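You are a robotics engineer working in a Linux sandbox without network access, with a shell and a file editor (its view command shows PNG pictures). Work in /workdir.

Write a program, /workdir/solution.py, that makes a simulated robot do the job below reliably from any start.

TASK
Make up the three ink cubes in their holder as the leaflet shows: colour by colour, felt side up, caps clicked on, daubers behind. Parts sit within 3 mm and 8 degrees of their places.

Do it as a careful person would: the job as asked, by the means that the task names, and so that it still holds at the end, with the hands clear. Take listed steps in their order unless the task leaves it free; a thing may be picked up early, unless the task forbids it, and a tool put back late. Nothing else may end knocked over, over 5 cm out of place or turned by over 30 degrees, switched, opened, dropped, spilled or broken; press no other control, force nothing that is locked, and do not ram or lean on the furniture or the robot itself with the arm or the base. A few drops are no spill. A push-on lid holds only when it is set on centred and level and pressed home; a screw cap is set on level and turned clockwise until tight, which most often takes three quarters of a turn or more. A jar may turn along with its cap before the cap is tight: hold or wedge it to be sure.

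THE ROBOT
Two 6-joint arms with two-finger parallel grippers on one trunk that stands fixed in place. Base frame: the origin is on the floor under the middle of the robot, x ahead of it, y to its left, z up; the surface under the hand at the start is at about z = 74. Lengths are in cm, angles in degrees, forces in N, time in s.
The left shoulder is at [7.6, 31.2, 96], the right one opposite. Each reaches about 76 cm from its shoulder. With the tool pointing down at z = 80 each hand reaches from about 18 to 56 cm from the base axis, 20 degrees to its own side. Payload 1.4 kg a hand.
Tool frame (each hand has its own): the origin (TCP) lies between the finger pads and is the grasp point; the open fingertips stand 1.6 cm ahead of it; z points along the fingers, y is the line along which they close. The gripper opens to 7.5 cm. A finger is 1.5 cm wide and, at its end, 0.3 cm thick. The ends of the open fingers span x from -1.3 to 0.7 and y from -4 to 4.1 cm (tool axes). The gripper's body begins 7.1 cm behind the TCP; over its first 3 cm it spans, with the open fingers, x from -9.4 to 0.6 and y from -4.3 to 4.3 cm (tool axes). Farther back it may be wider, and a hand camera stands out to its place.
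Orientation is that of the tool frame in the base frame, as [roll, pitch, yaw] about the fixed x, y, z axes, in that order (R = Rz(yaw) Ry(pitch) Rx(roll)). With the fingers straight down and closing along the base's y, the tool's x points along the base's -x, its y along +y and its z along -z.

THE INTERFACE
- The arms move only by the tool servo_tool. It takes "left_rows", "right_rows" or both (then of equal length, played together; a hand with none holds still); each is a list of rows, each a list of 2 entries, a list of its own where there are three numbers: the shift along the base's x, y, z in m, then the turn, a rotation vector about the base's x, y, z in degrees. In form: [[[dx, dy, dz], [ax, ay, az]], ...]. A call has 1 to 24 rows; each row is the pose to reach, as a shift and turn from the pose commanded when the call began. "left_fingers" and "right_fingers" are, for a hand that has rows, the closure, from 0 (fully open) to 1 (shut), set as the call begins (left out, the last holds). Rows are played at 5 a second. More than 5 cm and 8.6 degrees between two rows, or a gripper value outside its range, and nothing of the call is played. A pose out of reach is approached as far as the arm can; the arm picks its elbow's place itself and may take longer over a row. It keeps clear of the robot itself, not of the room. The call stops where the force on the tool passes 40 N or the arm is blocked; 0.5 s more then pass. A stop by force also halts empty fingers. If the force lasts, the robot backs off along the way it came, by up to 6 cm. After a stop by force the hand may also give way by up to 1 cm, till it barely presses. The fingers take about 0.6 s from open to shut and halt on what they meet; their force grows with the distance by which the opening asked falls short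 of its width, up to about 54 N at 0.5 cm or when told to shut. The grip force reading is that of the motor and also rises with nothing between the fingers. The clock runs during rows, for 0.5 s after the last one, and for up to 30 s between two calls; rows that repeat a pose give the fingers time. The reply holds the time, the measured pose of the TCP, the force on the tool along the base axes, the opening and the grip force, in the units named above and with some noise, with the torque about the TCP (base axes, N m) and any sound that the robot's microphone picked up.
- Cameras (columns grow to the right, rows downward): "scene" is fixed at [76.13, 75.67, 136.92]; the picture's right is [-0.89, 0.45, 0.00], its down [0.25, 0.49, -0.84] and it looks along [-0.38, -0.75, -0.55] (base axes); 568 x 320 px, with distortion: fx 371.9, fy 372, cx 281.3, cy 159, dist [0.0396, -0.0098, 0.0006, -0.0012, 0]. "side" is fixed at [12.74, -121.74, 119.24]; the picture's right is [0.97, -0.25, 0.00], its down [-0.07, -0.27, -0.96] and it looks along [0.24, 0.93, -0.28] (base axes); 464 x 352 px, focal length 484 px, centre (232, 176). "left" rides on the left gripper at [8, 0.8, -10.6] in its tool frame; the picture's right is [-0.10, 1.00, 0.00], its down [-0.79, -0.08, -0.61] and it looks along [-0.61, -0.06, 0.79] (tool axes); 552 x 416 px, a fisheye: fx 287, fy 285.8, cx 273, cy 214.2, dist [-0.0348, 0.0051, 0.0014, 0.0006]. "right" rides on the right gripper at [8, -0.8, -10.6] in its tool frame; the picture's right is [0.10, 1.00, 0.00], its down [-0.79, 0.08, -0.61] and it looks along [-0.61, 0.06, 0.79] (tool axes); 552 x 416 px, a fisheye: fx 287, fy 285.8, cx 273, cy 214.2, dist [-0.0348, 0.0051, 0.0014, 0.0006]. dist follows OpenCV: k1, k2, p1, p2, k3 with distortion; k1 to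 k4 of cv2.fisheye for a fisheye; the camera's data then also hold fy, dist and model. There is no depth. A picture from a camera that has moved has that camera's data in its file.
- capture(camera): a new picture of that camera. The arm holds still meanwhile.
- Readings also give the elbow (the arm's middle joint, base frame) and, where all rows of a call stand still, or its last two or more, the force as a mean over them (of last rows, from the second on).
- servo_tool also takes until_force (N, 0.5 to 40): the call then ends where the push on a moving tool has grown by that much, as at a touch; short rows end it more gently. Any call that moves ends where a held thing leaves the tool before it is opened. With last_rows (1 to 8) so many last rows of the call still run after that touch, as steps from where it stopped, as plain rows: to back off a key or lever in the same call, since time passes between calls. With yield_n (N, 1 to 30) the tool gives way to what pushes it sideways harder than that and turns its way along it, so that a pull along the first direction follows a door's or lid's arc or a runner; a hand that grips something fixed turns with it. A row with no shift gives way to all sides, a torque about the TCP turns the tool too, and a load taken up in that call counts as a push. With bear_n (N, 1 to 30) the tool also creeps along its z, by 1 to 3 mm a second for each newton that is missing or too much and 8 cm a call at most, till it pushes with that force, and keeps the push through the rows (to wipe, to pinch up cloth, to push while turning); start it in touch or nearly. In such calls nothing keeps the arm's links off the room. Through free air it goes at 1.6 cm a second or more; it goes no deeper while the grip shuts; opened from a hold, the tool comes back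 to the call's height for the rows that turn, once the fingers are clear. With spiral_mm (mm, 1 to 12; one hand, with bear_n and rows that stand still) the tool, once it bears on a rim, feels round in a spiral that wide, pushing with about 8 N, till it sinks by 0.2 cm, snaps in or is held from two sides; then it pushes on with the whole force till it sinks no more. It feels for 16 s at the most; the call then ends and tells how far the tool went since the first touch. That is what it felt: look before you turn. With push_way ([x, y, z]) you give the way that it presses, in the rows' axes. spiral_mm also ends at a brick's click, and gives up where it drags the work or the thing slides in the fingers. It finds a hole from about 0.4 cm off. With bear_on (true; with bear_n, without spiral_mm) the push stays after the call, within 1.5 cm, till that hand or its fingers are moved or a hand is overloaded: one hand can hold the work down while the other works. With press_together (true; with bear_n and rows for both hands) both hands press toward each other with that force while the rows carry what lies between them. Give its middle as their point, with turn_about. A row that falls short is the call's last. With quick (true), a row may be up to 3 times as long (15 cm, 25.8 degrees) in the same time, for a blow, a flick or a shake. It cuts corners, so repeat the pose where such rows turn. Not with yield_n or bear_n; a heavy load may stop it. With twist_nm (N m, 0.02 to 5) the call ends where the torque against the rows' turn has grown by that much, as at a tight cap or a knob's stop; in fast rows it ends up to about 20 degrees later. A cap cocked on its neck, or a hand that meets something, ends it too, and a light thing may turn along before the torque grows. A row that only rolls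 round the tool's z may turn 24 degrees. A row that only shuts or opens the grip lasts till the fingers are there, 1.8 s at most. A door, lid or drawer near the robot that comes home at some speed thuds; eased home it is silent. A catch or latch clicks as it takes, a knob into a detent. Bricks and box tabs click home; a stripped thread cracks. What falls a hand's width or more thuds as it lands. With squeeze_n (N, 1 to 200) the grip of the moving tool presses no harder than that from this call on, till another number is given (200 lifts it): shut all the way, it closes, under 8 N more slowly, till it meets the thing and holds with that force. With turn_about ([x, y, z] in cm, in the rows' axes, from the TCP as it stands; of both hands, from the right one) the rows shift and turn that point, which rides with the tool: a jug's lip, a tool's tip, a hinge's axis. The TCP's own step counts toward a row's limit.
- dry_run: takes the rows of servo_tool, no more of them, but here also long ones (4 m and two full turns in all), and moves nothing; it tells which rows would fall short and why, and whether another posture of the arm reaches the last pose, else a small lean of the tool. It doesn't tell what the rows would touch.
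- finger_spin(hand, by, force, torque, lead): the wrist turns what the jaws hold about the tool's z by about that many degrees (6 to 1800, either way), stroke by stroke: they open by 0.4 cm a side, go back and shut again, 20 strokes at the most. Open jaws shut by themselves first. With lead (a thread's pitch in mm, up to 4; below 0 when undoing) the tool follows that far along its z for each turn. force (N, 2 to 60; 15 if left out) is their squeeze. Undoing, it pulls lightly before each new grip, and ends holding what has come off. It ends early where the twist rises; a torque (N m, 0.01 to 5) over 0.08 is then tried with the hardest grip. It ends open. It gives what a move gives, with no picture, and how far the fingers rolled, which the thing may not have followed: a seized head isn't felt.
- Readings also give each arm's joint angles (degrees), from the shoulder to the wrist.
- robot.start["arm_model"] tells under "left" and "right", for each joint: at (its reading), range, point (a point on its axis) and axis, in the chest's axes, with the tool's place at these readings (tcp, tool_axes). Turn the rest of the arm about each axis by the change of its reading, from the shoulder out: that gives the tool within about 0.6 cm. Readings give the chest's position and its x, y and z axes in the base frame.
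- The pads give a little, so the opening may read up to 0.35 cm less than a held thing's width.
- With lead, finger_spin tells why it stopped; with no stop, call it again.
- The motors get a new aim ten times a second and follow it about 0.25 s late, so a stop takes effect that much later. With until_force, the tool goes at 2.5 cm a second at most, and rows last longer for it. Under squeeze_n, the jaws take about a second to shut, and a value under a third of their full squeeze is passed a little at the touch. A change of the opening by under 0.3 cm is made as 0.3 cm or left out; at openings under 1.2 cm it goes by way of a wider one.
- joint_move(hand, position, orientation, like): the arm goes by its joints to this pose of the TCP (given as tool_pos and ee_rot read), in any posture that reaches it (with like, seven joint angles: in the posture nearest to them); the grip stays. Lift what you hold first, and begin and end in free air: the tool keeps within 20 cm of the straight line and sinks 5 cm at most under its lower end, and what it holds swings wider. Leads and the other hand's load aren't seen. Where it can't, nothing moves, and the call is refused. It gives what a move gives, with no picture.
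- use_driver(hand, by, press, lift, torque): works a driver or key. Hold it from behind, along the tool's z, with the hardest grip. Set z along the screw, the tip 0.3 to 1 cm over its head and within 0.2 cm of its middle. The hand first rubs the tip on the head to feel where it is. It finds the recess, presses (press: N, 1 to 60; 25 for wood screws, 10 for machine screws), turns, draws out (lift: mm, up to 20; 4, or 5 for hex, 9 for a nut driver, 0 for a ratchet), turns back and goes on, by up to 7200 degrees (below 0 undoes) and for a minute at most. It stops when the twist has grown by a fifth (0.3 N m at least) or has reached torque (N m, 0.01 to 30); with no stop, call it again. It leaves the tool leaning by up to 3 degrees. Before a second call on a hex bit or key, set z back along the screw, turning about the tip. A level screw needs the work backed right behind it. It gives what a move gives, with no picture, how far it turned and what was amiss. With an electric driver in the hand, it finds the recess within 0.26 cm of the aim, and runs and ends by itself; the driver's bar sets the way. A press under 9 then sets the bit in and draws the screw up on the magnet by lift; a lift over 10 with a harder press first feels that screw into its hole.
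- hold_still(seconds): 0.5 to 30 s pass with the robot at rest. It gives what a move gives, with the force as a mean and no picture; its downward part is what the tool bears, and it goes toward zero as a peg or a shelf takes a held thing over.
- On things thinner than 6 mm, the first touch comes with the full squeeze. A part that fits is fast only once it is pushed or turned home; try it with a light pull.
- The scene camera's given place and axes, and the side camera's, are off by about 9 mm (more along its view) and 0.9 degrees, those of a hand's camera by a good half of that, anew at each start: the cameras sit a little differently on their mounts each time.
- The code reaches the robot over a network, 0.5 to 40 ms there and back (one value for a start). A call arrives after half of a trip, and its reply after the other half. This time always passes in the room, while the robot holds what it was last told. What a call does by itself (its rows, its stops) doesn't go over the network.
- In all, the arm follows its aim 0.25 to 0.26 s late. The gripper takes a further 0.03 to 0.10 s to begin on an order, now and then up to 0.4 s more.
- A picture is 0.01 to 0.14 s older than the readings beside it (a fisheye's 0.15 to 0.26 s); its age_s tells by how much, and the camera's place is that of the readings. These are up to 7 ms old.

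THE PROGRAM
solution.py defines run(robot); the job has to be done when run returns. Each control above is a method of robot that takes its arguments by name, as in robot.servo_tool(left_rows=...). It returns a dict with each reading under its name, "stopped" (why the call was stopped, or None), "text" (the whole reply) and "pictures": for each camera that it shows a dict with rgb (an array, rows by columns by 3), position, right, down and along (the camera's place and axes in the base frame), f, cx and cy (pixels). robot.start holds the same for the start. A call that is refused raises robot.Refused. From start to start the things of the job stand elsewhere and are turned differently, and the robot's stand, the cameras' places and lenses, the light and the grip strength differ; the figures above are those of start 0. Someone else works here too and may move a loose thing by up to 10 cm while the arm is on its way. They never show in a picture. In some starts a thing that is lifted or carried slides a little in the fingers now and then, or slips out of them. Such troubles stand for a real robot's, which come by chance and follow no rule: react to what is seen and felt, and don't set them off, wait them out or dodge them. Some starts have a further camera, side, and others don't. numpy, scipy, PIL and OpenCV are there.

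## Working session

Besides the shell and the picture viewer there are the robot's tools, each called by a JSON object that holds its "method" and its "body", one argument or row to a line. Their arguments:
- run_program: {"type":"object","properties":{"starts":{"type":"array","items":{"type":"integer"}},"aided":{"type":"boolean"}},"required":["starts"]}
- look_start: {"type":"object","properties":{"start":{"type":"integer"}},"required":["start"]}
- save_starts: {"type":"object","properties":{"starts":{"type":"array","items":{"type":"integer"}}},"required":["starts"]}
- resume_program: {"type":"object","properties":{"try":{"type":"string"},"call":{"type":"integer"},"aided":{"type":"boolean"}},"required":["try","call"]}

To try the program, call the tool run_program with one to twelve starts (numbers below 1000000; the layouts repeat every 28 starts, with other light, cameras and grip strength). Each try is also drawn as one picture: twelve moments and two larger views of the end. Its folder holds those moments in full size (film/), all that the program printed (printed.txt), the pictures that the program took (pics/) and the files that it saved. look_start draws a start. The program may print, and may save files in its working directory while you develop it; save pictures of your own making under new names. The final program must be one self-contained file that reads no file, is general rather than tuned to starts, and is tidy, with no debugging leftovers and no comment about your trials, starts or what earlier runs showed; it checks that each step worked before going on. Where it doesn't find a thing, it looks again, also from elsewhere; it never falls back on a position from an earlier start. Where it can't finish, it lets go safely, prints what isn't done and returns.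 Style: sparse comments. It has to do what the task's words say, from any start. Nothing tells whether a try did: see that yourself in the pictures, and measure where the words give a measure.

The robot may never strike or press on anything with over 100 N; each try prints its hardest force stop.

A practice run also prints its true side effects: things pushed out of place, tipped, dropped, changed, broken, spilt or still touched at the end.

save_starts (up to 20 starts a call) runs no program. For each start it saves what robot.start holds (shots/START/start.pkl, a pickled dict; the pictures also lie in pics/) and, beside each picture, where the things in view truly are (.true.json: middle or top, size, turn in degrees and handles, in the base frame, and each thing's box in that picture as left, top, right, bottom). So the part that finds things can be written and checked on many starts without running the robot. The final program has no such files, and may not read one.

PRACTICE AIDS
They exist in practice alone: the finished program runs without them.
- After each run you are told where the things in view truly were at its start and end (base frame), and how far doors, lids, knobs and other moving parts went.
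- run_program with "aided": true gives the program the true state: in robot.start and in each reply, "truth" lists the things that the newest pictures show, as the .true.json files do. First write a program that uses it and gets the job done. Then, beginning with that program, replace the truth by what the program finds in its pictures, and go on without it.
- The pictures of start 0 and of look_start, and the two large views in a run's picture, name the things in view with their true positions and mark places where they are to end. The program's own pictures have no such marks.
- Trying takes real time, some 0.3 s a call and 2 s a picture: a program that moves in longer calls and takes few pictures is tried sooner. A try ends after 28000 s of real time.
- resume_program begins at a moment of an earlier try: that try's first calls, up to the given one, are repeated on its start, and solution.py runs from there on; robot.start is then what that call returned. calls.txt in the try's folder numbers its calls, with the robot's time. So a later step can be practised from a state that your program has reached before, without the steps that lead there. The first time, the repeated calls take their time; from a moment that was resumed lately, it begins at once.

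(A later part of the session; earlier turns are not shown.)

```bash
cd /workdir && cat src/e_arm.py src/f_plan.py
```

```text
# ---------------------------------------------------------------- arms

UPPER, FORE, WRIST_LINK, ELBOW_BEND = 26.4, 25.22, 7.4, 13.76
WRIST = np.array([-4.4, 0.0, -16.63])
LOWEST = np.array([-100, -88, ELBOW_BEND, -88, 2, -118])
HIGHEST = np.array([100, 118, 175, 88, 178, 118])
JOINT_LAG = np.array([0.08, 0.35, 0.15, 0.1, 0.1, 0.15])
STIFFNESS = np.array([75, 75, 75, 11, 11, 11])
TIP_CORNER = np.array([0.4, 0.1, 1.6])


def cross(a, b):
    return np.array([a[1] * b[2] - a[2] * b[1], a[2] * b[0] - a[0] * b[2], a[0] * b[1] - a[1] * b[0]])


def joints_for(side, T):
    """Joint angles for a tool pose; beyond reach, the elbow's angle goes on past its limit."""
    R = T[:3, :3]
    wrist = T[:3, 3] + R @ WRIST - (6, 30 * side, 96)
    swing = np.arctan2(wrist[1], wrist[0])
    out, across = np.array([np.cos(swing), np.sin(swing), 0]), np.array([-np.sin(swing), np.cos(swing), 0])
    z = R[:, 2]
    slope = np.arctan2(z[2], z @ out)
    normal = cross(across, np.cos(slope) * out + np.sin(slope) * UP)
    u, v = wrist @ out - 2 - WRIST_LINK * np.cos(slope), wrist[2] - WRIST_LINK * np.sin(slope)
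    c = (u * u + v * v - UPPER ** 2 - FORE ** 2) / (2 * UPPER * FORE)
    bend = np.arccos(max(c, -1)) if c <= 1 else -np.arccosh(c)
    upper = np.arctan2(v, u) + np.arctan2(FORE * np.sin(bend), UPPER + FORE * np.cos(bend))
    elbow = bend + np.radians(ELBOW_BEND)
    return np.degrees([-side * swing, np.pi / 2 - upper, elbow, upper - elbow - slope, np.arccos(-side * z @ across),
                       side * np.arctan2(R[:, 0] @ cross(normal, z), R[:, 0] @ normal)])


def forward(side, joints):
    """The tool's pose, and the weight's leverage on shoulder, elbow and wrist."""
    q = np.radians(joints)
    out = np.array([np.cos(q[0]), -side * np.sin(q[0]), 0])
    across = np.array([-out[1], out[0], 0])
    slopes = np.pi / 2 - q[1] + np.array([0, np.radians(ELBOW_BEND) - q[2], -q[2] - q[3]])
    links = np.outer(np.cos(slopes), out) + np.outer(np.sin(slopes), UP)
    z = links[2] * np.sin(q[4]) - side * across * np.cos(q[4])
    normal = cross(across, links[2])
    x = normal * np.cos(q[5]) + side * cross(normal, z) * np.sin(q[5])
    T = np.eye(4)
    T[:3, :3] = np.array([x, cross(z, x), z]).T
    T[:3, 3] = (6, 30 * side, 96) + 2 * out + (UPPER, FORE, WRIST_LINK) @ links - T[:3, :3] @ WRIST
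    upper, fore, hand = np.cos(slopes) * (UPPER, FORE, WRIST_LINK) + (0, 0, 4.6 * z @ out)
    return T, np.array([(2.6 * upper + 1.9 * fore + hand) / 100, (1.9 * fore + hand) / 60, hand / 20])


def joint_margin(joints):
    return min((joints - LOWEST).min(), (HIGHEST - joints).min())


def between(A, B, share):
    T = pose(turn=share * turn_of(B @ inv(A))) @ A
    T[:3, 3] = A[:3, 3] + share * (B[:3, 3] - A[:3, 3])
    return T


def gap(A, B):
    return np.linalg.norm(A[:3, 3] - B[:3, 3]), np.linalg.norm(turn_of(A @ inv(B)))


class Arm:
    """One arm; poses given to it and by it are true ones, corrected by its calibration."""

    def __init__(self, robot, hand):
        self.robot, self.hand, self.side = robot, hand, SIDE[hand]
        self.reply = robot.start
        self.command = self.reading
        self.mount = inv(self.reading) @ camera_pose(robot.start['pictures'][hand])
        # joint offsets, sag of three joints, shift and turn of the camera on its mount
        self.errors = np.zeros(15)
        self.home = hand_pose((25, 44 * self.side, 96), 0, 0)
        self.parked = True

    @property
    def reading(self):
        T = pose(self.reply[self.hand + '_tool_pos'])
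        T[:3, :3] = Rotation.from_euler('xyz', self.reply[self.hand + '_ee_rot'], degrees=True).as_matrix()
        return T

    @property
    def width(self):
        return self.reply[self.hand + '_width']

    @property
    def force(self):
        return np.array(self.reply.get(self.hand + '_mean force', self.reply[self.hand + '_contact_force']))

    @property
    def tool(self):
        return self.true_tool(self.reading, self.errors)

    def joint_errors(self, joints, errors):
        return errors[:6] + np.r_[0, errors[6:9] * forward(self.side, joints)[1], 0, 0]

    def true_tool(self, reading, errors):
        joints = joints_for(self.side, reading)
        return forward(self.side, joints + self.joint_errors(joints, errors))[0]

    def true_mount(self, errors):
        return pose(errors[9:12]) @ self.mount @ pose(turn=errors[12:])

    def true_camera(self, reading, errors):
        return self.true_tool(reading, errors) @ self.true_mount(errors)

    def joints(self, T):
        """The joint readings at which the tool is truly at T."""
        true = joints_for(self.side, T)
        return true - self.joint_errors(true - self.joint_errors(true, self.errors), self.errors)

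    def margin(self, T):
        true = joints_for(self.side, T)
        return min(joint_margin(true), joint_margin(true - self.errors[:6] - (0, 0, self.errors[7], 0, 0, 0)))

    def look(self):
        view = View(self.robot.capture(camera=self.hand)['pictures'][self.hand], self.true_camera(self.reading, self.errors))
        view.reading = self.reading
        return view

    def play(self, poses, **options):
        """Send commanded poses as rows; False if the arm was stopped on the way."""
        if 'opening' in options:
            options[self.hand + '_fingers'] = float(np.clip(1 - options.pop('opening') / 7.5, 0, 1))
        for first in range(0, len(poses), 24):
            chunk = poses[first:first + 24]
            rows = [[((T[:3, 3] - self.command[:3, 3]) / 100).tolist(), turn_of(T @ inv(self.command)).tolist()] for T in chunk]
            self.reply = self.robot.servo_tool(**{self.hand + '_rows': rows}, **options)
            self.command = chunk[-1]
            if self.reply['stopped'] or 'out of reach' in self.reply['text']:
                self.command = self.reading
                return False
        return True

    def follow(self, joint_path, pace=4.0, **options):
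        """Run through joint positions in even rows, and come to rest at the last."""
        poses, last = [], self.command
        for joints in joint_path:
            T = forward(self.side, np.clip(joints, LOWEST + 2, HIGHEST - 0.5))[0]
            shift, turn = gap(last, T)
            count = int(max(shift / pace, turn / 8.0)) + 1
            poses += [between(last, T, (i + 1) / count) for i in range(count)]
            last = T
        return self.play(poses + poses[-1:], **options)

    def line(self, start, target, pace):
        shift, turn = gap(start, target)
        count = int(max(shift / (0.9 * pace), turn / 7.0)) + 1
        return [self.joints(between(start, target, (i + 1) / count)) for i in range(count)]

    def move(self, target, pace=2.0, **options):
        """Go straight to the target, aiming past it by the joints' friction."""
        self.parked = False
        path = self.line(self.tool, target, pace)
        way = path[-1] - joints_for(self.side, self.reading)
        return self.follow([q + JOINT_LAG * np.clip(way / 0.5, -1, 1) for q in path], pace, **options)

    def settle(self, target, shift, turn, tries=6):
        """Every move ends a little off by chance, so go on until one ends near enough."""
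        for _ in range(tries):
            off = gap(self.tool, target)
            if off[0] < shift and off[1] < turn:
                break
            now, aim = joints_for(self.side, self.reading), joints_for(self.side, self.command)
            self.follow([aim + 0.6 * (self.joints(target) - now)])

    def pressing(self, T, force, point):
        """The joint aim at which the soft arm, held at T, pushes on a point with a force."""
        joints, point = self.joints(T), apply(inv(T), point)
        places = np.array([apply(forward(self.side, joints + 0.01 * e)[0], point) for e in np.eye(7, 6)])
        levers = (places[:6] - places[6]) / np.radians(0.01) / 100
        return joints + np.degrees(levers @ force / STIFFNESS)

    def travel(self, target, floor, **options):
        """Rise to the floor height, swing over by the joints and come down on the target."""
        self.parked = False
        start = self.tool
        above, over = self.raised(start, floor), self.raised(target, floor)
        a, b = joints_for(self.side, above), joints_for(self.side, over)
        fine = [forward(self.side, a + share * (b - a))[0] for share in np.linspace(0, 1, 9)]
        count = int(8 * max(max(s / 3.6, t / 7.0) for s, t in map(gap, fine, fine[1:]))) + 1
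        swing = [self.raised(forward(self.side, a + (i + 1) / count * (b - a))[0], floor) for i in range(count)]
        path = self.line(start, above, 2.5) + [self.joints(T) for T in swing] + self.line(over, target, 2.5)
        return self.follow(path, **options)

    def raised(self, T, height):
        """T lifted to a height, and drawn back as far as the reach demands."""
        rise = height - T[2, 3]
        if rise <= 0:
            return T
        back = unit(np.r_[(6, 30 * self.side) - T[:2, 3], 0])
        return max((shifted(T, rise * (UP + k * back)) for k in np.arange(0, 0.8, 0.1)), key=lambda P: min(self.margin(P), 4))

    def grip(self, opening, rows=4, **options):
        self.play([self.command] * rows, opening=opening, **options)


def camera_pose(picture):
    T = pose(picture['position'])
    T[:3, :3] = Rotation.from_matrix(np.array([picture['right'], picture['down'], picture['along']]).T).as_matrix()
    return T


def tip_points(width):
    return np.array([(TIP_CORNER + (0, width / 2, 0)) * (1, side, 1) for side in (-1, 1)])


def calibrate(holder, sights, tips):
    """Fit the arms' errors and the holder's pose to (arm, view, holder fit) triples and to fingertip rays."""
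    arms = list(dict.fromkeys(arm for arm, _, _ in sights))
    spread = np.tile([2] * 6 + [1.5] * 3 + [0.4] * 3 + [0.5] * 3, len(arms))
    weights = [np.linalg.cholesky(inv(4 * inv(fit.information + np.eye(6)) + np.diag([0.08] * 3 + [0.12] * 3) ** 2)).T
               for _, _, fit in sights]

    def misses(x):
        errors = dict(zip(arms, x[3:].reshape(-1, 15)))
        H = upright(x[0], x[1], HOLDER_TOP, x[2])
        rows = [W @ twist(inv(arm.true_camera(view.reading, errors[arm]) @ fit.T) @ H)
                for (arm, view, fit), W in zip(sights, weights)]
        rows += [(unit(apply(inv(arm.true_mount(errors[arm])), tip_points(7.5))) - tips[arm]).ravel() / 0.002
                 for arm in arms if arm in tips]
        return np.concatenate(rows + [x[3:] / spread])

    x = np.r_[holder[:2, 3], yaw_of(holder), np.concatenate([arm.errors for arm in arms])]
    x = least_squares(misses, x, loss='soft_l1', f_scale=2.5, max_nfev=15, ftol=1e-4).x
    for arm, errors in zip(arms, x[3:].reshape(-1, 15)):
        arm.errors = errors
    return upright(x[0], x[1], HOLDER_TOP, x[2])


# ---------------------------------------------------------------- planning grips

GRIP_LEVEL = {'base': 0.75, 'felt': 0.65, 'cap': 0.4, 'dauber': 2.6}
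SEAT_LEVEL = {'base': -0.8, 'felt': 0.5, 'cap': 0.8, 'dauber': -1.5}
ENTRY_LEVEL = {'base': 0.0, 'felt': 1.3, 'cap': 1.3, 'dauber': 0.0}
CARRY_LEVEL = TABLE + 7.0
LEAFLET_FOOT = 64.0

Grip = namedtuple('Grip', 'cost tool opening')


def finger_points():
    """One finger's skin in the tool's frame, with y counted from its pad."""
    points = []
    for z in (1.6, 1.1, 0.6, 0, -0.7, -1.5, -2.4, -3.4, -4.5, -5.7, -7.1):
        back = np.interp(-z, (-1.6, -0.3, 7.1), (-0.5, -1.3, -9.4))
        thick = np.interp(-z, (-1.6, 0.2, 7.1), (0.3, 0.65, 2.8))
        points += [(x, y, z) for x in np.linspace(back, 0.55, int((0.55 - back) / 0.8) + 2) for y in (0, thick)]
    return np.array(points)


def box_points(xs, ys, zs):
    return np.array([(x, y, z) for x in np.linspace(*xs) for y in np.linspace(*ys) for z in np.linspace(*zs)])


FINGER = finger_points()
PALM = np.vstack([box_points((-9.4, 0.6, 3), (-4.3, 4.3, 3), (-10, -7.1, 2)), box_points((-8.5, 0, 2), (-4, 4, 2), (-21, -15, 2)),
                  box_points((6.8, 10.2, 3), (-2.6, 2.6, 4), (-13.2, -9.8, 3))])


def hand_points(opening):
    finger = FINGER + (0, opening / 2, 0)
    return np.vstack([finger, finger * (1, -1, 1), PALM])


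def grip_pose(kind, yaw, pitch):
    """The tool's pose in the frame of the part it grips."""
    lean = np.radians(pitch)
    height = GRIP_LEVEL[kind] + 1.6 * np.cos(lean) + 0.5 * abs(np.sin(lean))
    return upright(0, 0, 0, yaw) @ hand_pose((-0.9 * np.sin(lean), 0, height), 0, pitch)


def clearance(tool, opening, obstacles):
    """The hand's least distance from the obstacles, all the way down to this pose."""
    points = apply(tool, hand_points(opening))
    palm = points[-len(PALM):]
    leaflet = max(LEAFLET_FOOT, tool[0, 3] + 4) + 0.45 * (points[:, 2] - TABLE) - points[:, 0]
    least = min(palm[:, 2].min() - TABLE - 1, leaflet.min() + 1)
    for T, box in obstacles:
        if np.linalg.norm(T[:2, 3] - tool[:2, 3]) < 32:
            distances = distance_to(box, apply(inv(T), points))
            least = min(least, distances.min(), distances[-len(PALM):].min() - 0.7)
    return least


def best_grip(arm, kind, part, pitch, obstacles, rooms, liking=lambda tool: 0):
    """The cheapest way to have the hand on a part at this pitch, or None; rooms are spare openings to try."""
    best = None
    for yaw in range(0, 360, 15 if kind == 'dauber' else 90):
        tool = part @ grip_pose(kind, yaw, pitch)
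        margin = min(arm.margin(tool), arm.margin(shifted(tool, 2.5 * UP)))
        if margin < 6:
            continue
        strain = 20 / margin + 0.004 * abs(joints_for(arm.side, tool)[4:] - (90, 0)).sum() + liking(tool)
        if best and strain > best.cost:
            continue
        for room in rooms:
            opening = SHAPES[kind].width + room
            free = clearance(tool, opening, obstacles)
            cost = strain + 1.5 * (rooms[0] - room) + 4 * max(0.7 - free, 0)
            if free > 0.15 and (best is None or cost < best.cost):
                best = Grip(cost, tool, opening)
            if free > 0.7:
                break
    return best


def heading_of(tool):
    """The level direction in which the hand faces, from its closing line."""
    return np.degrees(np.arctan2(-tool[0, 1], tool[1, 1]))


def facing_way(kind, T, heading):
    """The same part, with its x axis on the side nearest to a heading."""
    turn = heading - yaw_of(T)
    return T @ upright(0, 0, 0, turn if kind == 'dauber' else 90 * round(turn / 90))


def look_pose(spot, yaw, pitch, distance):
    """A tool pose that has a spot in the free half of the picture."""
    T = hand_pose((0, 0, 0), yaw, pitch)
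    return shifted(T, spot - apply(T, np.array([8, 0, -10.6]) + distance * np.array([-0.42, 0, 0.91])))
```

```bash
cd /workdir && cat src/g_job.py; cat tmp/devwrap.py; cat tmp/dev.py; cat build.sh
```

```text
# ---------------------------------------------------------------- the job

TABLE_LOOKS = ((34, 36, 0, 0), (55, 42, 10, 12), (66, 26, -10, 25), (36, 8, -25, 0), (62, 8, -25, 22))
SQUEEZE = 30
# half width, tilt about each axis, distance kept from the walls, and pull against them (N)
DIP = {'base': (2.0, 5, 0.3, 1.6), 'felt': (1.4, 6, 0.28, 1.2), 'cap': (0, 0, 0, 0), 'dauber': (0.7, 7, 0.25, 1.2)}


class Trouble(Exception):
    pass


class Job:
    def __init__(self, robot):
        self.robot = robot
        self.arms = [Arm(robot, hand) for hand in SIDE]
        self.holder = None
        self.loose = {}
        self.seated = {}
        self.held = None

    def obstacles(self, but=None, holder=None):
        holder = self.holder if holder is None else holder
        things = {**self.loose, **{name: holder @ T for name, T in self.seated.items()}}
        return [(T, SHAPES[name.kind].box) for name, T in things.items() if name != but]

    def use(self, arm):
        for other in self.arms:
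            if other is not arm and not other.parked:
                other.travel(other.home, TABLE + 14)
                other.parked = True

    # ------------------------------------------------------------ survey

    def survey(self):
        views, sights, tips = [], [], {}
        for arm in self.arms:
            self.use(arm)
            own = []

            def visit(tool):
                arm.travel(tool, TABLE + 12, opening=7.5)
                view = arm.look()
                own.append(view)
                guess = find_holder(view) if self.holder is None else self.holder
                known = any(a is arm for a, _, _ in sights)
                fit = fit_holder(view, guess if known else find_holder(view), 0.7 if known else 1.5)
                if fit.found > 120 and fit.share > 0.75:
                    sights.append((arm, view, fit))
                    self.holder = calibrate(guess, sights, tips)

            for y in (6, 18, -6, 30):
                if not any(a is arm for a, _, _ in sights):
                    centre = (52, y * arm.side, HOLDER_TOP) if self.holder is None else self.holder[:3, 3] + (2, y - 6, 0)
                    visit(look_pose(centre, -20 * arm.side, 12, 34))
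            if self.holder is None:
                raise Trouble('the holder was not found')
            for yaw, least in ((35, 15), (0, 25), (0, 0), (-40, 0), (-80, 15)):
                poses = [look_pose(self.holder[:3, 3] + (2, 0, 0), yaw * arm.side, pitch, distance)
                         for distance in (23, 30) for pitch in range(least, 31, 5)]
                poses = [T for T in poses if arm.margin(T) > 10 and T[2, 3] > TABLE + 9.5]
                if poses:
                    visit(poses[0])
            for x, y, yaw, pitch in TABLE_LOOKS[::-1]:
                visit(look_pose((x, y * arm.side, TABLE), yaw * arm.side, pitch, 33))
            guesses = own[0].project(apply(inv(arm.mount), tip_points(7.5)))
            found = [[p for p in (find_tip(view, guess) for view in own) if p is not None] for guess in guesses]
            if min(map(len, found)) > 2:
                tips[arm] = own[0].rays([np.median(p, 0) for p in found])
            views += [(arm, view) for view in own]
        self.holder = calibrate(self.holder, sights, tips)
        for arm, view in views:
            view.camera = arm.true_camera(view.reading, arm.errors)
        self.loose = self.agreed([view for _, view in views])

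    def sightings(self, view):
        for name, T, score in sight_parts(view):
            if name not in self.seated and distance_to(PLATE, apply(inv(self.holder), T[:3, 3] + UP)) > 0.3:
                yield name, T, (score - 0.68) * min(30 / np.linalg.norm(T[:3, 3] - view.camera[:3, 3]), 1.5) ** 2

    def agreed(self, views):
        """For each part, the sighting that the pictures back best."""
        seen = [sighting for view in views for sighting in self.sightings(view)]
        ranked = sorted(((weight + sum(w for n, P, w in seen if n == name and gap(P, T)[0] < 1.2), name, T)
                         for name, T, weight in seen), key=lambda row: -row[0])
        parts = {}
        for support, name, T in ranked:
            if name not in parts and all(gap(T, P)[0] > 2 for P in parts.values()):
                parts[name] = T
        return parts

    # ------------------------------------------------------------ planning

    def seat_of(self, name):
        """Where a part belongs, in the holder's frame."""
        seat = pose((DAUBER_ROW * (name.kind == 'dauber'), COLUMN[name.colour], SEAT_LEVEL[name.kind]))
        if name.kind in ('felt', 'cap'):
            base = self.seated[Name(name.colour, 'base')]
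            seat = upright(*base[:2, 3], seat[2, 3], wrap(yaw_of(base), 90))
        return seat

    def plan(self, name):
        """The arm, the grip that takes the part and the one that seats it."""
        kind, others = name.kind, self.obstacles(but=name)
        goal = self.holder @ self.seat_of(name)
        around = [(T, box) for T, box in others if np.linalg.norm(T[:2, 3] - goal[:2, 3]) > 1]
        options = []
        for arm in self.arms:
            for pitch in range(0, 36, 5):
                put = best_grip(arm, kind, goal, pitch, around, (0.8,), lambda T: abs(heading_of(T)) / 90)
                take = put and best_grip(arm, kind, self.loose[name], pitch, others + [(self.holder, PLATE)], (1.8, 1.2, 0.7))
                if take:
                    options.append((take.cost + put.cost + pitch / 15, arm, take, put))
        return min(options, key=lambda option: option[0])[1:] if options else None

    # ------------------------------------------------------------ picking

    def sight(self, arm, name):
        view = arm.look()
        self.loose.update({n: T for n, T, weight in self.sightings(view) if weight > 0.15})
        fit = fit_part(view, name, self.loose[name], (0.6, 0.6, 0.25, 0.5, 0.5, 8), self.obstacles(but=name))
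        self.loose[name] = upright(*fit.T[:3, 3], yaw_of(fit.T))
        return fit

    def pick(self, arm, name, take):
        shape = SHAPES[name.kind]
        heading, pitch = heading_of(take.tool), 180 - tilt_of(take.tool)
        arm.travel(arm.raised(take.tool, take.tool[2, 3] + 5), CARRY_LEVEL + 2, opening=7.5)
        for rise in (shape.height - GRIP_LEVEL[name.kind] + 0.8, 0):
            fit = self.sight(arm, name)
            part = facing_way(name.kind, self.loose[name], heading)
            target = shifted(part @ grip_pose(name.kind, 0, pitch), rise * UP)
            arm.move(target, opening=take.opening)
            arm.settle(target, 0.15, 0.8)
        arm.grip(0, 6, squeeze_n=SQUEEZE)
        self.loose.pop(name)
        self.held = inv(arm.tool) @ upright(*part[:3, 3], heading_of(arm.tool))
        self.held[1, 3] = 0
        print('   width', arm.width, fit.found, fit.sought)
        self.feel(arm, name, arm.look(), (0.2, 0.15, 0.1, 0.5, 0.5, 0.8))

    def feel(self, arm, name, view, sigma):
        fit = fit_part(view, name, arm.tool @ self.held, sigma)
        print('   held', fit.found, fit.sought, twist(inv(arm.tool @ self.held) @ fit.T))
        self.held = inv(arm.tool) @ fit.T

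    # ------------------------------------------------------------ seating

    def seat(self, arm, name, put):
        seat = facing_way(name.kind, self.seat_of(name), heading_of(put.tool) - yaw_of(self.holder))
        holder, depth = self.holder, ENTRY_LEVEL[name.kind] - SEAT_LEVEL[name.kind]
        hover = holder @ seat @ pose((0, 0, depth + 1.8)) @ inv(self.held)
        arm.travel(hover, CARRY_LEVEL - (arm.tool @ self.held)[2, 3] + arm.tool[2, 3])
        view = arm.look()
        self.feel(arm, name, view, (0.05, 0.05, 0.05, 0.3, 0.3, 0.3))
        fit = fit_holder(view, holder, 0.5, self.obstacles(holder=holder) + [(arm.tool @ self.held, SHAPES[name.kind].box)])
        print('   holder', fit.found, fit.sought, twist(inv(holder) @ view.camera @ fit.T))
        holder = view.camera @ fit.T
        self.insert(arm, name, holder @ seat, depth)
        arm.look()
        arm.grip(put.opening)
        arm.move(shifted(arm.tool, 4 * UP))
        view = arm.look()
        holder = view.camera @ fit_holder(view, holder, 0.2, self.obstacles(holder=holder) + [(holder @ seat, SHAPES[name.kind].box)]).T
        fit = fit_part(view, name, holder @ seat, (0.2, 0.2, 0.3, 3, 3, 3), [(holder, PLATE)])
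        print('   seated', fit.found, fit.sought, twist(inv(holder @ seat) @ fit.T))
        self.seated[name] = seat

    def insert(self, arm, name, seat, depth):
        """Dip one corner into the opening, draw it against two walls, and stand the part up as it sinks."""
        half, tilt, inset, pull = DIP[name.kind]
        way = np.sign(inv(self.holder)[:2, :2] @ ((6, 30 * arm.side) - seat[:2, 3]))
        way = inv(seat)[:3, :3] @ self.holder[:3, :3] @ np.r_[way, 0]

        def tool_at(inset, level, tilt):
            part = pose(way * (half - inset) + level * UP, tilt * cross(UP, way)) @ pose(-way * half)
            return seat @ part @ inv(self.held)

        def push(*steps):
            path = [arm.pressing(tool_at(*place), seat[:3, :3] @ (way * side - UP * down), apply(seat, place[1] * UP))
                    for *place, side, down in steps]
            arm.follow(path, 0.5 if len(steps) < 9 else 3)
            part = inv(seat) @ arm.tool @ self.held
            print('   push', twist(part), 'corner', apply(part, way * half) - way * half - (0, 0, depth), arm.force)

        start = tool_at(inset, depth + 0.25, tilt)
        arm.move(start)
        arm.settle(start, 0.12, 0.6)
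        print('   start', twist(inv(start @ self.held) @ arm.tool @ self.held))
        push((inset, depth - 0.2, tilt, 0, 1.2))
        push((0, depth - 0.3, tilt, pull, 1.5))
        push((0, depth - 0.55, tilt / 2, pull, 2.5), (0, 0, 0, pull / 2, 3), (0, 0, 0, 0, 4))
        if name.kind == 'cap':
            for force in (10, 18, 26, 33):
                push(*[(0, 0, 0, 0, force)] * 1)
        part = inv(seat) @ arm.tool @ self.held
        arm.follow([arm.joints(arm.tool)], 2)

    def work(self):
        self.survey()
        print(twist(self.holder), len(self.loose))
        for kind in KINDS:
            for colour in COLOURS:
                name = Name(colour, kind)
                plan = self.plan(name)
                print(name, plan and (plan[0].hand, twist(plan[1].tool)[:3], heading_of(plan[1].tool), heading_of(plan[2].tool), 180 - tilt_of(plan[1].tool)))
                if plan is None:
                    return
                arm, take, put = plan
                self.use(arm)
                self.pick(arm, name, take)
                self.seat(arm, name, put)


def run(robot):
    Job(robot).work()


import pickle, time, traceback
np.set_printoptions(precision=2, suppress=True, linewidth=170, floatmode='fixed')
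_run = run
class _Rec:
    def __init__(s, robot):
        s.robot = robot; s.start = robot.start; s.Refused = robot.Refused; s.log = [('start', {}, robot.start)]
    def __getattr__(s, n):
        def f(**k):
            r = getattr(s.robot, n)(**k)
            s.log.append((n, k, r))
            if n != 'capture':
                ex = [l for l in r['text'].split('\n') if l and not l.startswith(('t:', 'left_', 'right_', 'chest', 'left joints', 'right joints', 'stops so far', 'stopped in'))]
                if ex or r['stopped']: print('  !!', len(s.log) - 1, r['stopped'], ex)
            return r
        return f
def run(robot):
    rec = _Rec(robot); t0 = time.process_time()
    try: _run(rec)
    except Exception: print(traceback.format_exc())
    print('calls', len(rec.log), 'pics', sum(l[0] == 'capture' for l in rec.log), 'cpu %.0f' % (time.process_time() - t0))
    pickle.dump(rec.log, open('log.pkl', 'wb'))
import glob,sys,pickle,json
_src=''.join(open(f).read() for f in sorted(glob.glob('/workdir/src/[a-z]_*.py')))
exec(compile(_src,'sol','exec'))
np.set_printoptions(precision=2,suppress=True,linewidth=170)
from common import load,truth
def campose(p):
    T=np.eye(4); u,_,v=np.linalg.svd(np.array([p['right'],p['down'],p['along']]).T); T[:3,:3]=u@v; T[:3,3]=p['position']; return T
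def tkey(n):
    w=n.split(); return Name(w[0],{'base':'base','insert':'felt','cap':'cap','dauber':'dauber'}.get(w[-1]))
def tpose(t): return upright(t['centre'][0],t['centre'][1],t['foot_top_z'][0],t['yaw'])
def showlab(v):
    return np.array([[0,160,160],[160,60,200],[255,110,0],[150,120,60],[255,255,255],[40,40,40],[128,128,128]],np.uint8)[v.label]
def disp(v): return (np.clip(v.light**(1/2.2)*.85,0,1)*255).astype(np.uint8)
def crop_fit(v,T,measure,half=60,z=3,span=1.5,centre=(0,0,1)):
    pts,tg,n,w,_=measure(T,span); px=v.project(apply(T,pts)); c=np.rint(v.project(apply(T,[centre]))[0])
    M=np.array([[-z,0,(c[0]+half)*z],[0,-z,(c[1]+half)*z]],float); im=cv2.warpAffine(disp(v),M,(2*half*z,2*half*z),flags=cv2.INTER_CUBIC)
    for p,t,ww in zip(px,tg,w):
        cv2.circle(im,tuple(np.rint((M[:,:2]@p+M[:,2])*16).astype(int)),16,(0,255,0) if ww>0 and np.linalg.norm(p-t)<.45*span else (255,0,0) if ww>0 else (0,0,255),-1,cv2.LINE_AA,4)
    return im
def tile(ims,cols,out):
    H=max(i.shape[0] for i in ims); W=max(i.shape[1] for i in ims); ims=[cv2.copyMakeBorder(i,0,H-i.shape[0],0,W-i.shape[1],0) for i in ims]
    while len(ims)%cols: ims.append(ims[0]*0)
    cv2.imwrite(out,np.vstack([np.hstack(ims[i:i+cols]) for i in range(0,len(ims),cols)])[:,:,::-1])
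def rlog(run): return pickle.load(open(f'/workdir/runs/{run}/log.pkl','rb'))
def rpose(r,h):
    T=pose(r[h+'_tool_pos']); T[:3,:3]=Rotation.from_euler('xyz',r[h+'_ee_rot'],degrees=True).as_matrix(); return T
def moves(L):
    cmd={h:rpose(L[0][2],h) for h in SIDE}; prev=L[0][2]
    for i,(n,k,r) in enumerate(L):
        if n!='servo_tool': continue
        for h in SIDE:
            if h+'_rows' in k:
                d,a=k[h+'_rows'][-1]; c0=cmd[h]; c=pose(turn=a)@c0; c[:3,3]=c0[:3,3]+np.array(d)*100; cmd[h]=c
                if r['stopped'] or 'bear_n' in k: cmd[h]=rpose(r,h)
                yield i,h,k,c0,c,prev,r
        prev=r
def fits(run): return pickle.load(open(f'/workdir/runs/{run}/fits.pkl','rb'))
def fview(L,f): return View(L[f['i']][2]['pictures'][f['hand']],f['camera'])
#!/bin/bash
cd /workdir
if [ "$1" = final ]; then cat src/[a-z]_*.py > solution.py; else cat src/[a-z]_*.py $1 tmp/devwrap.py > solution.py; fi
python -c "import ast;ast.parse(open('/workdir/solution.py').read())" && wc -l solution.py
```

```bash
cd /workdir && ls runs; ls runs/011_start0 | head; cat runs/011_start0/printed.txt | sed -n 1,200p | cut -c1-200
```

```text
002_start1
004_start0
005_start0
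006_start28
007_start0
008_start0
009_start0
010_start0
011_start0
calls.txt
film
film.png
log.pkl
pics
printed.txt
solution.py
[46.82 -4.51 76.00  0.00  0.00  0.63] 12
Name(colour='teal', kind='base') ('left', array([52.23, 30.75, 76.35]), np.float64(18.0), np.float64(0.6318444270167267), np.float64(35.0))
   width 3.89 85 85
   held 61 61 [ 0.02 -0.02  0.02  0.18 -0.68 -0.04]
   held 53 63 [ 0.02  0.00  0.01 -0.00  0.26  0.02]
   holder 287 287 [-0.07 -0.03  0.18 -0.01  0.10  0.16]
   start [-0.06  0.10  0.02  0.27  0.02  0.08]
   push [-0.04  0.05  0.40 -4.21 -4.19  0.02] corner [-0.03  0.04 -0.70] [-0.40  0.00  0.90]
   push [-0.17  0.04  0.40 -4.87 -4.76 -0.15] corner [-0.15  0.03 -0.74] [ 2.50 -2.00  1.60]
   push [-0.07  0.07  0.02  0.40  0.08  0.00] corner [-0.07  0.07 -0.76] [-0.80  0.00  5.20]
   seated 24 47 [-0.10 -0.08  0.16  1.81  1.34  4.65]
Name(colour='purple', kind='base') ('left', array([35.36, 20.24, 76.42]), np.float64(-3.0000000000000004), np.float64(0.6318444270167267), np.float64(15.0))
   width 3.96 86 86
   held 63 63 [ 0.01 -0.02 -0.02  0.16 -0.13 -0.09]
   held 58 66 [-0.01  0.01  0.02  0.09  0.06 -0.09]
   holder 234 236 [-0.02 -0.04 -0.04  0.13  0.17 -0.05]
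   start [-0.09  0.09 -0.04  0.26  0.24  0.05]
   push [ 0.05 -0.02  0.83 -4.57 -4.45  0.02] corner [ 0.06 -0.03 -0.28] [ 0.10  0.00 -0.10]
   push [-0.09  0.16  0.50 -4.65 -4.86 -0.03] corner [-0.07  0.15 -0.63] [ 1.50 -2.70  1.50]
   push [-0.12  0.06  0.12  0.03  0.29 -0.08] corner [-0.11  0.06 -0.67] [-0.50 -0.90  4.90]
   seated 44 58 [-0.28 -0.27  0.38 -0.79  0.66 -0.51]
Name(colour='orange', kind='base') ('right', array([ 42.71, -41.17,  76.42]), np.float64(-45.000000000000014), np.float64(0.6318444270167267), np.float64(15.0))
   width 3.96 82 83
   held 62 67 [-0.03  0.02  0.02 -0.33 -0.04 -0.14]
   held 60 71 [-0.05 -0.02 -0.08 -0.00 -0.06  0.07]
   holder 178 179 [ 0.09 -0.08  0.01  0.04 -0.07 -0.21]
   start [-0.05  0.02 -0.07  0.18  0.12  0.09]
   push [ 0.11  0.30  1.09  4.91 -4.77  0.12] corner [ 0.13  0.31 -0.05] [-0.60 -0.40  2.80]
   push [-0.23 -0.08  0.66  4.72 -4.79 -0.04] corner [-0.22 -0.06 -0.47] [1.10 1.30 2.60]
   push [-0.19  0.03  0.29  0.18  0.34  0.10] corner [-0.19  0.02 -0.50] [-0.10 -0.70  5.80]
   seated 48 58 [-0.22  0.24  0.38  1.45 -1.11 -0.52]
Name(colour='teal', kind='felt') ('right', array([39.72,  6.98, 76.25]), np.float64(147.00000000000003), np.float64(0.6318444270167267), np.float64(0.0))
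   width 2.71 51 51
   held 7 7 [ 0.02  0.00  0.01  0.01 -0.02 -0.01]
   held 33 34 [-0.00  0.01  0.00 -0.00  0.03 -0.02]
   holder 180 189 [ 0.07 -0.14 -0.07 -0.11  0.00 -0.02]
   start [ 0.02 -0.03 -0.01 -0.10  0.12  0.28]
   push [ 0.22  0.27  0.93  5.78 -6.02  0.08] corner [ 0.24  0.29 -0.16] [-0.30 -0.90  2.10]
   push [-0.14 -0.14  0.69  5.48 -5.72  0.06] corner [-0.13 -0.13 -0.39] [2.00 1.90 2.70]
   push [-0.13  0.00  0.42  0.32  0.20  0.07] corner [-0.13 -0.00 -0.38] [0.80 0.40 5.40]
   seated 36 45 [ 0.02 -0.05  0.23  2.30 -1.91  1.02]
Name(colour='purple', kind='felt') ('left', array([44.32, 27.57, 76.32]), np.float64(24.000000000000004), np.float64(0.6318444270167267), np.float64(20.0))
   width 2.71 52 52
   held 34 34 [-0.05 -0.04  0.00 -0.00 -0.11 -0.02]
   held 35 37 [-0.01  0.01  0.00 -0.02 -0.01 -0.00]
   holder 171 171 [ 0.01  0.05 -0.01  0.03  0.01  0.05]
   start [-0.11 -0.01 -0.04 -0.02  0.01  0.11]
   push [-0.02 -0.05  0.74 -5.54 -5.53 -0.03] corner [-0.00 -0.07 -0.33] [-0.70  0.40  1.50]
   push [-0.16  0.23  0.75 -5.42 -5.84  0.09] corner [-0.15  0.22 -0.32] [ 0.80 -1.30  1.80]
   push [-0.30 -0.04  0.37  0.10  0.21 -0.31] corner [-0.29 -0.04 -0.42] [-3.30  2.50  4.60]
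   seated 42 46 [ 0.09  0.08  0.11  0.17 -0.64  0.25]
Name(colour='orange', kind='felt') ('right', array([ 57.53, -21.67,  76.32]), np.float64(6.000000000000001), np.float64(0.6318444270167267), np.float64(15.0))
   width 2.71 45 50
   held 35 38 [ 0.22  0.05  0.24 -0.15 -0.44  0.17]
   held 36 38 [-0.01 -0.03  0.02  0.02 -0.10  0.02]
   holder 164 164 [ 0.10 -0.05 -0.01  0.13 -0.11 -0.20]
   start [ 0.03  0.01 -0.05 -0.03 -0.12  0.01]
   push [ 0.15  0.22  0.98  5.91 -5.89  0.16] corner [ 0.17  0.23 -0.10] [-0.10 -0.20  2.30]
   push [-0.11 -0.22  0.58  5.44 -5.59  0.10] corner [-0.10 -0.21 -0.49] [1.00 2.00 1.70]
   push [-0.18 -0.01  0.29 -0.01  0.44  0.13] corner [-0.18 -0.01 -0.50] [0.30 0.00 6.30]
   seated 36 45 [ 0.17  0.01 -0.01  0.25 -1.22 -0.35]
Name(colour='teal', kind='cap') ('left', array([56.56, 18.18, 76.00]), np.float64(-18.000000000000014), np.float64(0.6318444270167267), np.float64(35.0))
   width 3.96 101 102
   held 59 59 [-0.01 -0.03  0.04  0.33  0.03  0.15]
   held 44 44 [-0.02  0.01  0.02  0.09  0.19 -0.06]
   holder 125 127 [ 0.03  0.03  0.14 -0.13 -0.03  0.14]
   start [-0.05 -0.03  0.07  0.02  0.13  0.05]
   push [-0.04  0.13  0.16  0.18  0.14 -0.04] corner [-0.04  0.13 -0.34] [-2.10  3.50  0.60]
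   push [-0.10  0.03  0.21  0.26  0.24 -0.08] corner [-0.10  0.03 -0.29] [ 0.10 -0.50  1.00]
   push [-0.15  0.01  0.08  0.02  0.03 -0.16] corner [-0.15  0.01 -0.42] [ 0.00 -1.00  5.20]
   push [-0.22  0.07 -0.17  0.17  0.34 -0.13] corner [-0.22  0.07 -0.67] [-0.80 -0.30 10.20]
  !! 196 None ['heard: snap']
   push [-0.49  0.18 -0.58  0.72  0.86 -0.22] corner [-0.49  0.18 -1.08] [-0.30  0.60 18.80]
  !! 197 stopped in row 13 (left hand): the arm was blocked; the commanded pose is now the measured one ['stops so far: 1', 'stopped in row 13 (left hand): the arm was blocked; the commanded pose is n
   push [-0.09  0.01  0.06  0.41 -1.27  0.04] corner [-0.09  0.01 -0.44] [-2.70  3.50  1.30]
  !! 198 stopped in row 24 (left hand): the arm was blocked; the commanded pose is now the measured one ['stops so far: 2', 'stopped in row 24 (left hand): the arm was blocked; the commanded pose is n
   push [-0.08 -0.04  0.15 -0.48 -1.21  0.10] corner [-0.08 -0.04 -0.35] [ 0.30 -0.10 -0.20]
  !! 199 None ['stops so far: 2']
  !! 201 None ['stops so far: 2']
  !! 202 None ['stops so far: 2']
   seated 76 97 [-0.02  0.08  0.12  0.58 -0.32  0.05]
Name(colour='purple', kind='cap') ('right', array([ 33.73, -18.42,  76.04]), np.float64(66.0), np.float64(0.6318444270167267), np.float64(5.0))
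  !! 204 None ['stops so far: 2']
  !! 205 None ['stops so far: 2']
  !! 206 None ['stops so far: 2']
  !! 208 None ['stops so far: 2']
  !! 209 None ['stops so far: 2']
  !! 210 None ['stops so far: 2']
  !! 211 None ['stops so far: 2']
  !! 212 None ['stops so far: 2']
  !! 213 None ['stops so far: 2']
  !! 215 None ['stops so far: 2']
  !! 216 None ['stops so far: 2']
  !! 217 None ['stops so far: 2']
  !! 218 None ['stops so far: 2']
   width 3.96 101 101
   held 80 81 [-0.03  0.02  0.02  0.09 -0.05  0.20]
  !! 220 None ['stops so far: 2']
   held 81 81 [ 0.00 -0.00  0.00 -0.08 -0.08  0.15]
   holder 153 156 [ 0.01  0.12 -0.04  0.07 -0.19  0.21]
  !! 222 None ['stops so far: 2']
  !! 223 None ['stops so far: 2']
  !! 224 None ['stops so far: 2']
  !! 225 None ['stops so far: 2']
  !! 226 None ['stops so far: 2']
  !! 227 None ['stops so far: 2']
  !! 228 None ['stops so far: 2']
   start [ 0.11  0.08  0.23  0.06 -0.24 -0.30]
  !! 229 None ['stops so far: 2']
   push [-0.09 -0.06  0.30 -0.44  0.15 -0.23] corner [-0.09 -0.06 -0.20] [ 0.30 -0.50  0.40]
  !! 230 None ['stops so far: 2']
   push [-0.08 -0.06  0.25 -0.34  0.05 -0.22] corner [-0.08 -0.06 -0.25] [1.20 0.40 3.00]
  !! 231 None ['stops so far: 2']
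   push [-0.05 -0.05  0.20 -0.54  0.06 -0.03] corner [-0.05 -0.05 -0.30] [1.90 1.20 6.20]
  !! 232 None ['stops so far: 2']
   push [-0.05 -0.09  0.08 -0.54  0.15 -0.13] corner [-0.05 -0.09 -0.42] [-0.10  0.30 10.90]
  !! 233 None ['stops so far: 2']
   push [-0.09 -0.12 -0.09 -0.65  0.16  0.06] corner [-0.09 -0.12 -0.59] [ 0.00 -0.40 18.30]
  !! 234 None ['heard: snap', 'stops so far: 2']
   push [-0.29 -0.26 -0.47 -1.25  0.74  0.03] corner [-0.29 -0.26 -0.97] [-0.50 -0.20 26.50]
  !! 235 stopped in row 7 (right hand): the arm was blocked; the commanded pose is now the measured one ['stops so far: 3', 'stopped in row 7 (right hand): the arm was blocked; the commanded pose is n
   push [-0.02 -0.16  0.13 -0.45  0.26 -0.03] corner [-0.02 -0.16 -0.37] [0.20 0.80 0.10]
  !! 236 None ['stops so far: 3']
  !! 238 None ['stops so far: 3']
  !! 239 None ['stops so far: 3']
   seated 78 93 [-0.05 -0.05  0.13 -0.18  0.33 -0.13]
Name(colour='orange', kind='cap') ('left', array([41.75, 15.44, 76.04]), np.float64(18.0), np.float64(0.6318444270167267), np.float64(5.0))
  !! 241 None ['stops so far: 3']
  !! 242 None ['stops so far: 3']
  !! 244 None ['stops so far: 3']
  !! 245 None ['stops so far: 3']
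  !! 246 None ['stops so far: 3']
  !! 247 None ['stops so far: 3']
  !! 248 None ['stops so far: 3']
  !! 250 None ['stops so far: 3']
  !! 251 None ['stops so far: 3']
  !! 252 None ['stops so far: 3']
  !! 253 None ['stops so far: 3']
  !! 254 None ['stops so far: 3']
  !! 255 None ['stops so far: 3']
  !! 256 None ['stops so far: 3']
  !! 257 None ['stops so far: 3']
   width 3.96 103 104
   held 92 93 [ 0.04 -0.02  0.03  0.07 -0.27 -0.10]
  !! 259 None ['stops so far: 3']
   held 94 99 [ 0.01  0.00 -0.01  0.03  0.09  0.01]
   holder 166 167 [-0.05 -0.00 -0.20  0.15 -0.02 -0.19]
  !! 261 stopped in row 2 (left hand): the force on the tool passed its limit at 40 N (the readings are from after the stop); the commanded pose is now the measured one ['stops so far: 4, the hardest 
  !! 262 None ['stops so far: 4, the hardest at 40 N']
  !! 263 None ['stops so far: 4, the hardest at 40 N']
  !! 264 None ['stops so far: 4, the hardest at 40 N']
   start [ 0.07 -0.01 -0.02  0.13  0.02 -0.01]
  !! 265 None ['stops so far: 4, the hardest at 40 N']
   push [ 0.04  0.04  0.65 -0.07 -0.18 -0.03] corner [0.04 0.04 0.15] [ 1.50 -0.80  3.80]
  !! 266 None ['stops so far: 4, the hardest at 40 N']
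   push [ 0.03  0.03  0.63  0.03 -0.18 -0.02] corner [0.03 0.03 0.13] [-1.40  1.30  1.80]
  !! 267 None ['stops so far: 4, the hardest at 40 N']
   push [ 0.06  0.10  0.54  0.03 -0.18  0.08] corner [0.06 0.10 0.04] [ 0.50 -0.10  7.40]
  !! 268 None ['stops so far: 4, the hardest at 40 N']
   push [-0.04  0.09  0.36  0.13 -0.28 -0.01] corner [-0.04  0.09 -0.14] [ 0.20  0.50 12.40]
  !! 269 None ['stops so far: 4, the hardest at 40 N']
   push [-0.04  0.06  0.16  0.22 -0.08 -0.20] corner [-0.04  0.06 -0.34] [ 0.50 -0.20 19.30]
  !! 270 None ['heard: snap', 'stops so far: 4, the hardest at 40 N']
   push [-0.11  0.16 -1.05  0.51  0.43 -0.16] corner [-0.11  0.16 -1.55] [ 0.20  0.90 23.10]
  !! 271 stopped in row 7 (left hand): the arm was blocked; the commanded pose is now the measured one ['stops so far: 5, the hardest at 40 N', 'stopped in row 7 (left hand): the arm was blocked; the 
   push [-0.02  0.02 -0.45 -0.28  0.21 -0.04] corner [-0.02  0.02 -0.95] [ 1.00 -0.10  0.10]
  !! 272 None ['stops so far: 5, the hardest at 40 N']
  !! 274 None ['stops so far: 5, the hardest at 40 N']
  !! 275 None ['stops so far: 5, the hardest at 40 N']
   seated 69 104 [-0.01  0.04  0.13 -1.28  0.27 -0.34]
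Name(colour='teal', kind='dauber') ('right', array([58.03, -8.81, 78.26]), np.float64(14.999999999999998), np.float64(0.6318444270167267), np.float64(25.0))
  !! 277 None ['stops so far: 5, the hardest at 40 N']
  !! 278 None ['stops so far: 5, the hardest at 40 N']
  !! 280 None ['stops so far: 5, the hardest at 40 N']
  !! 281 None ['stops so far: 5, the hardest at 40 N']
  !! 282 None ['stops so far: 5, the hardest at 40 N']
  !! 283 None ['stops so far: 5, the hardest at 40 N']
  !! 284 None ['stops so far: 5, the hardest at 40 N']
  !! 285 None ['stops so far: 5, the hardest at 40 N']
  !! 287 None ['stops so far: 5, the hardest at 40 N']
  !! 288 None ['stops so far: 5, the hardest at 40 N']
  !! 289 None ['stops so far: 5, the hardest at 40 N']
  !! 290 None ['stops so far: 5, the hardest at 40 N']
  !! 291 None ['stops so far: 5, the hardest at 40 N']
  !! 292 None ['stops so far: 5, the hardest at 40 N']
  !! 293 None ['stops so far: 5, the hardest at 40 N']
   width 2.11 60 60
   held 47 49 [ 0.04  0.02  0.08  0.22 -0.19  0.01]
  !! 295 None ['stops so far: 5, the hardest at 40 N']
   held 50 50 [ 0.03  0.00 -0.00  0.09 -0.20  0.00]
   holder 175 178 [ 0.04 -0.07 -0.01 -0.06  0.06 -0.05]
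  !! 297 None ['stops so far: 5, the hardest at 40 N']
  !! 298 None ['stops so far: 5, the hardest at 40 N']
  !! 299 None ['stops so far: 5, the hardest at 40 N']
  !! 300 None ['stops so far: 5, the hardest at 40 N']
  !! 301 None ['stops so far: 5, the hardest at 40 N']
  !! 302 None ['stops so far: 5, the hardest at 40 N']
  !! 303 None ['stops so far: 5, the hardest at 40 N']
   start [-0.09 -0.05 -0.09 -0.16  0.16 -0.03]
  !! 304 None ['stops so far: 5, the hardest at 40 N']
```

View /workdir/start0/pics/000_scene.png

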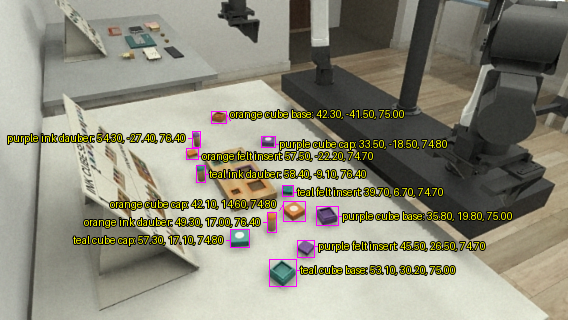

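```bash
cd /workdir && ls tmp | head -100; ls tmp/*.png | wc -l; ls runs/011_start0/film; sed -n 255,275p runs/011_start0/calls.txt | cut -c1-200
```

```text
a.png
b.png
col.py
common.py
crops.py
dev.py
devwrap.py
dims.py
exp1.py
exp2.py
exp3.py
exp4.py
exp5.py
grid.py
hf.pkl
hfit.py
kin.py
kin2.py
lib0.py
m1.png
m2.png
mont.py
pf.pkl
replay.py
scale.py
t1.py
t10.py
t11.py
t12.py
t2.py
t3.py
t4.py
t5.py
t6.py
t7.py
t8.py
t9.py
tipcal.py
4
00_0s.png
01_25s.png
02_52s.png
03_79s.png
04_104s.png
05_135s.png
06_166s.png
07_214s.png
08_265s.png
09_329s.png
10_410s.png
11_500s.png
255 353.4 s servo_tool
256 354.3 s servo_tool
257 356.9 s servo_tool
258 356.9 s capture
259 359.7 s servo_tool
260 359.7 s capture
261 360.7 s servo_tool
262 361.7 s servo_tool
263 362.6 s servo_tool
264 363.6 s servo_tool
265 364.7 s servo_tool
266 365.6 s servo_tool
267 367.2 s servo_tool
268 369.1 s servo_tool
269 371.3 s servo_tool
270 373.4 s servo_tool
271 375.5 s servo_tool
272 376.5 s servo_tool
273 376.5 s capture
274 378.1 s servo_tool
275 379.4 s servo_tool
```

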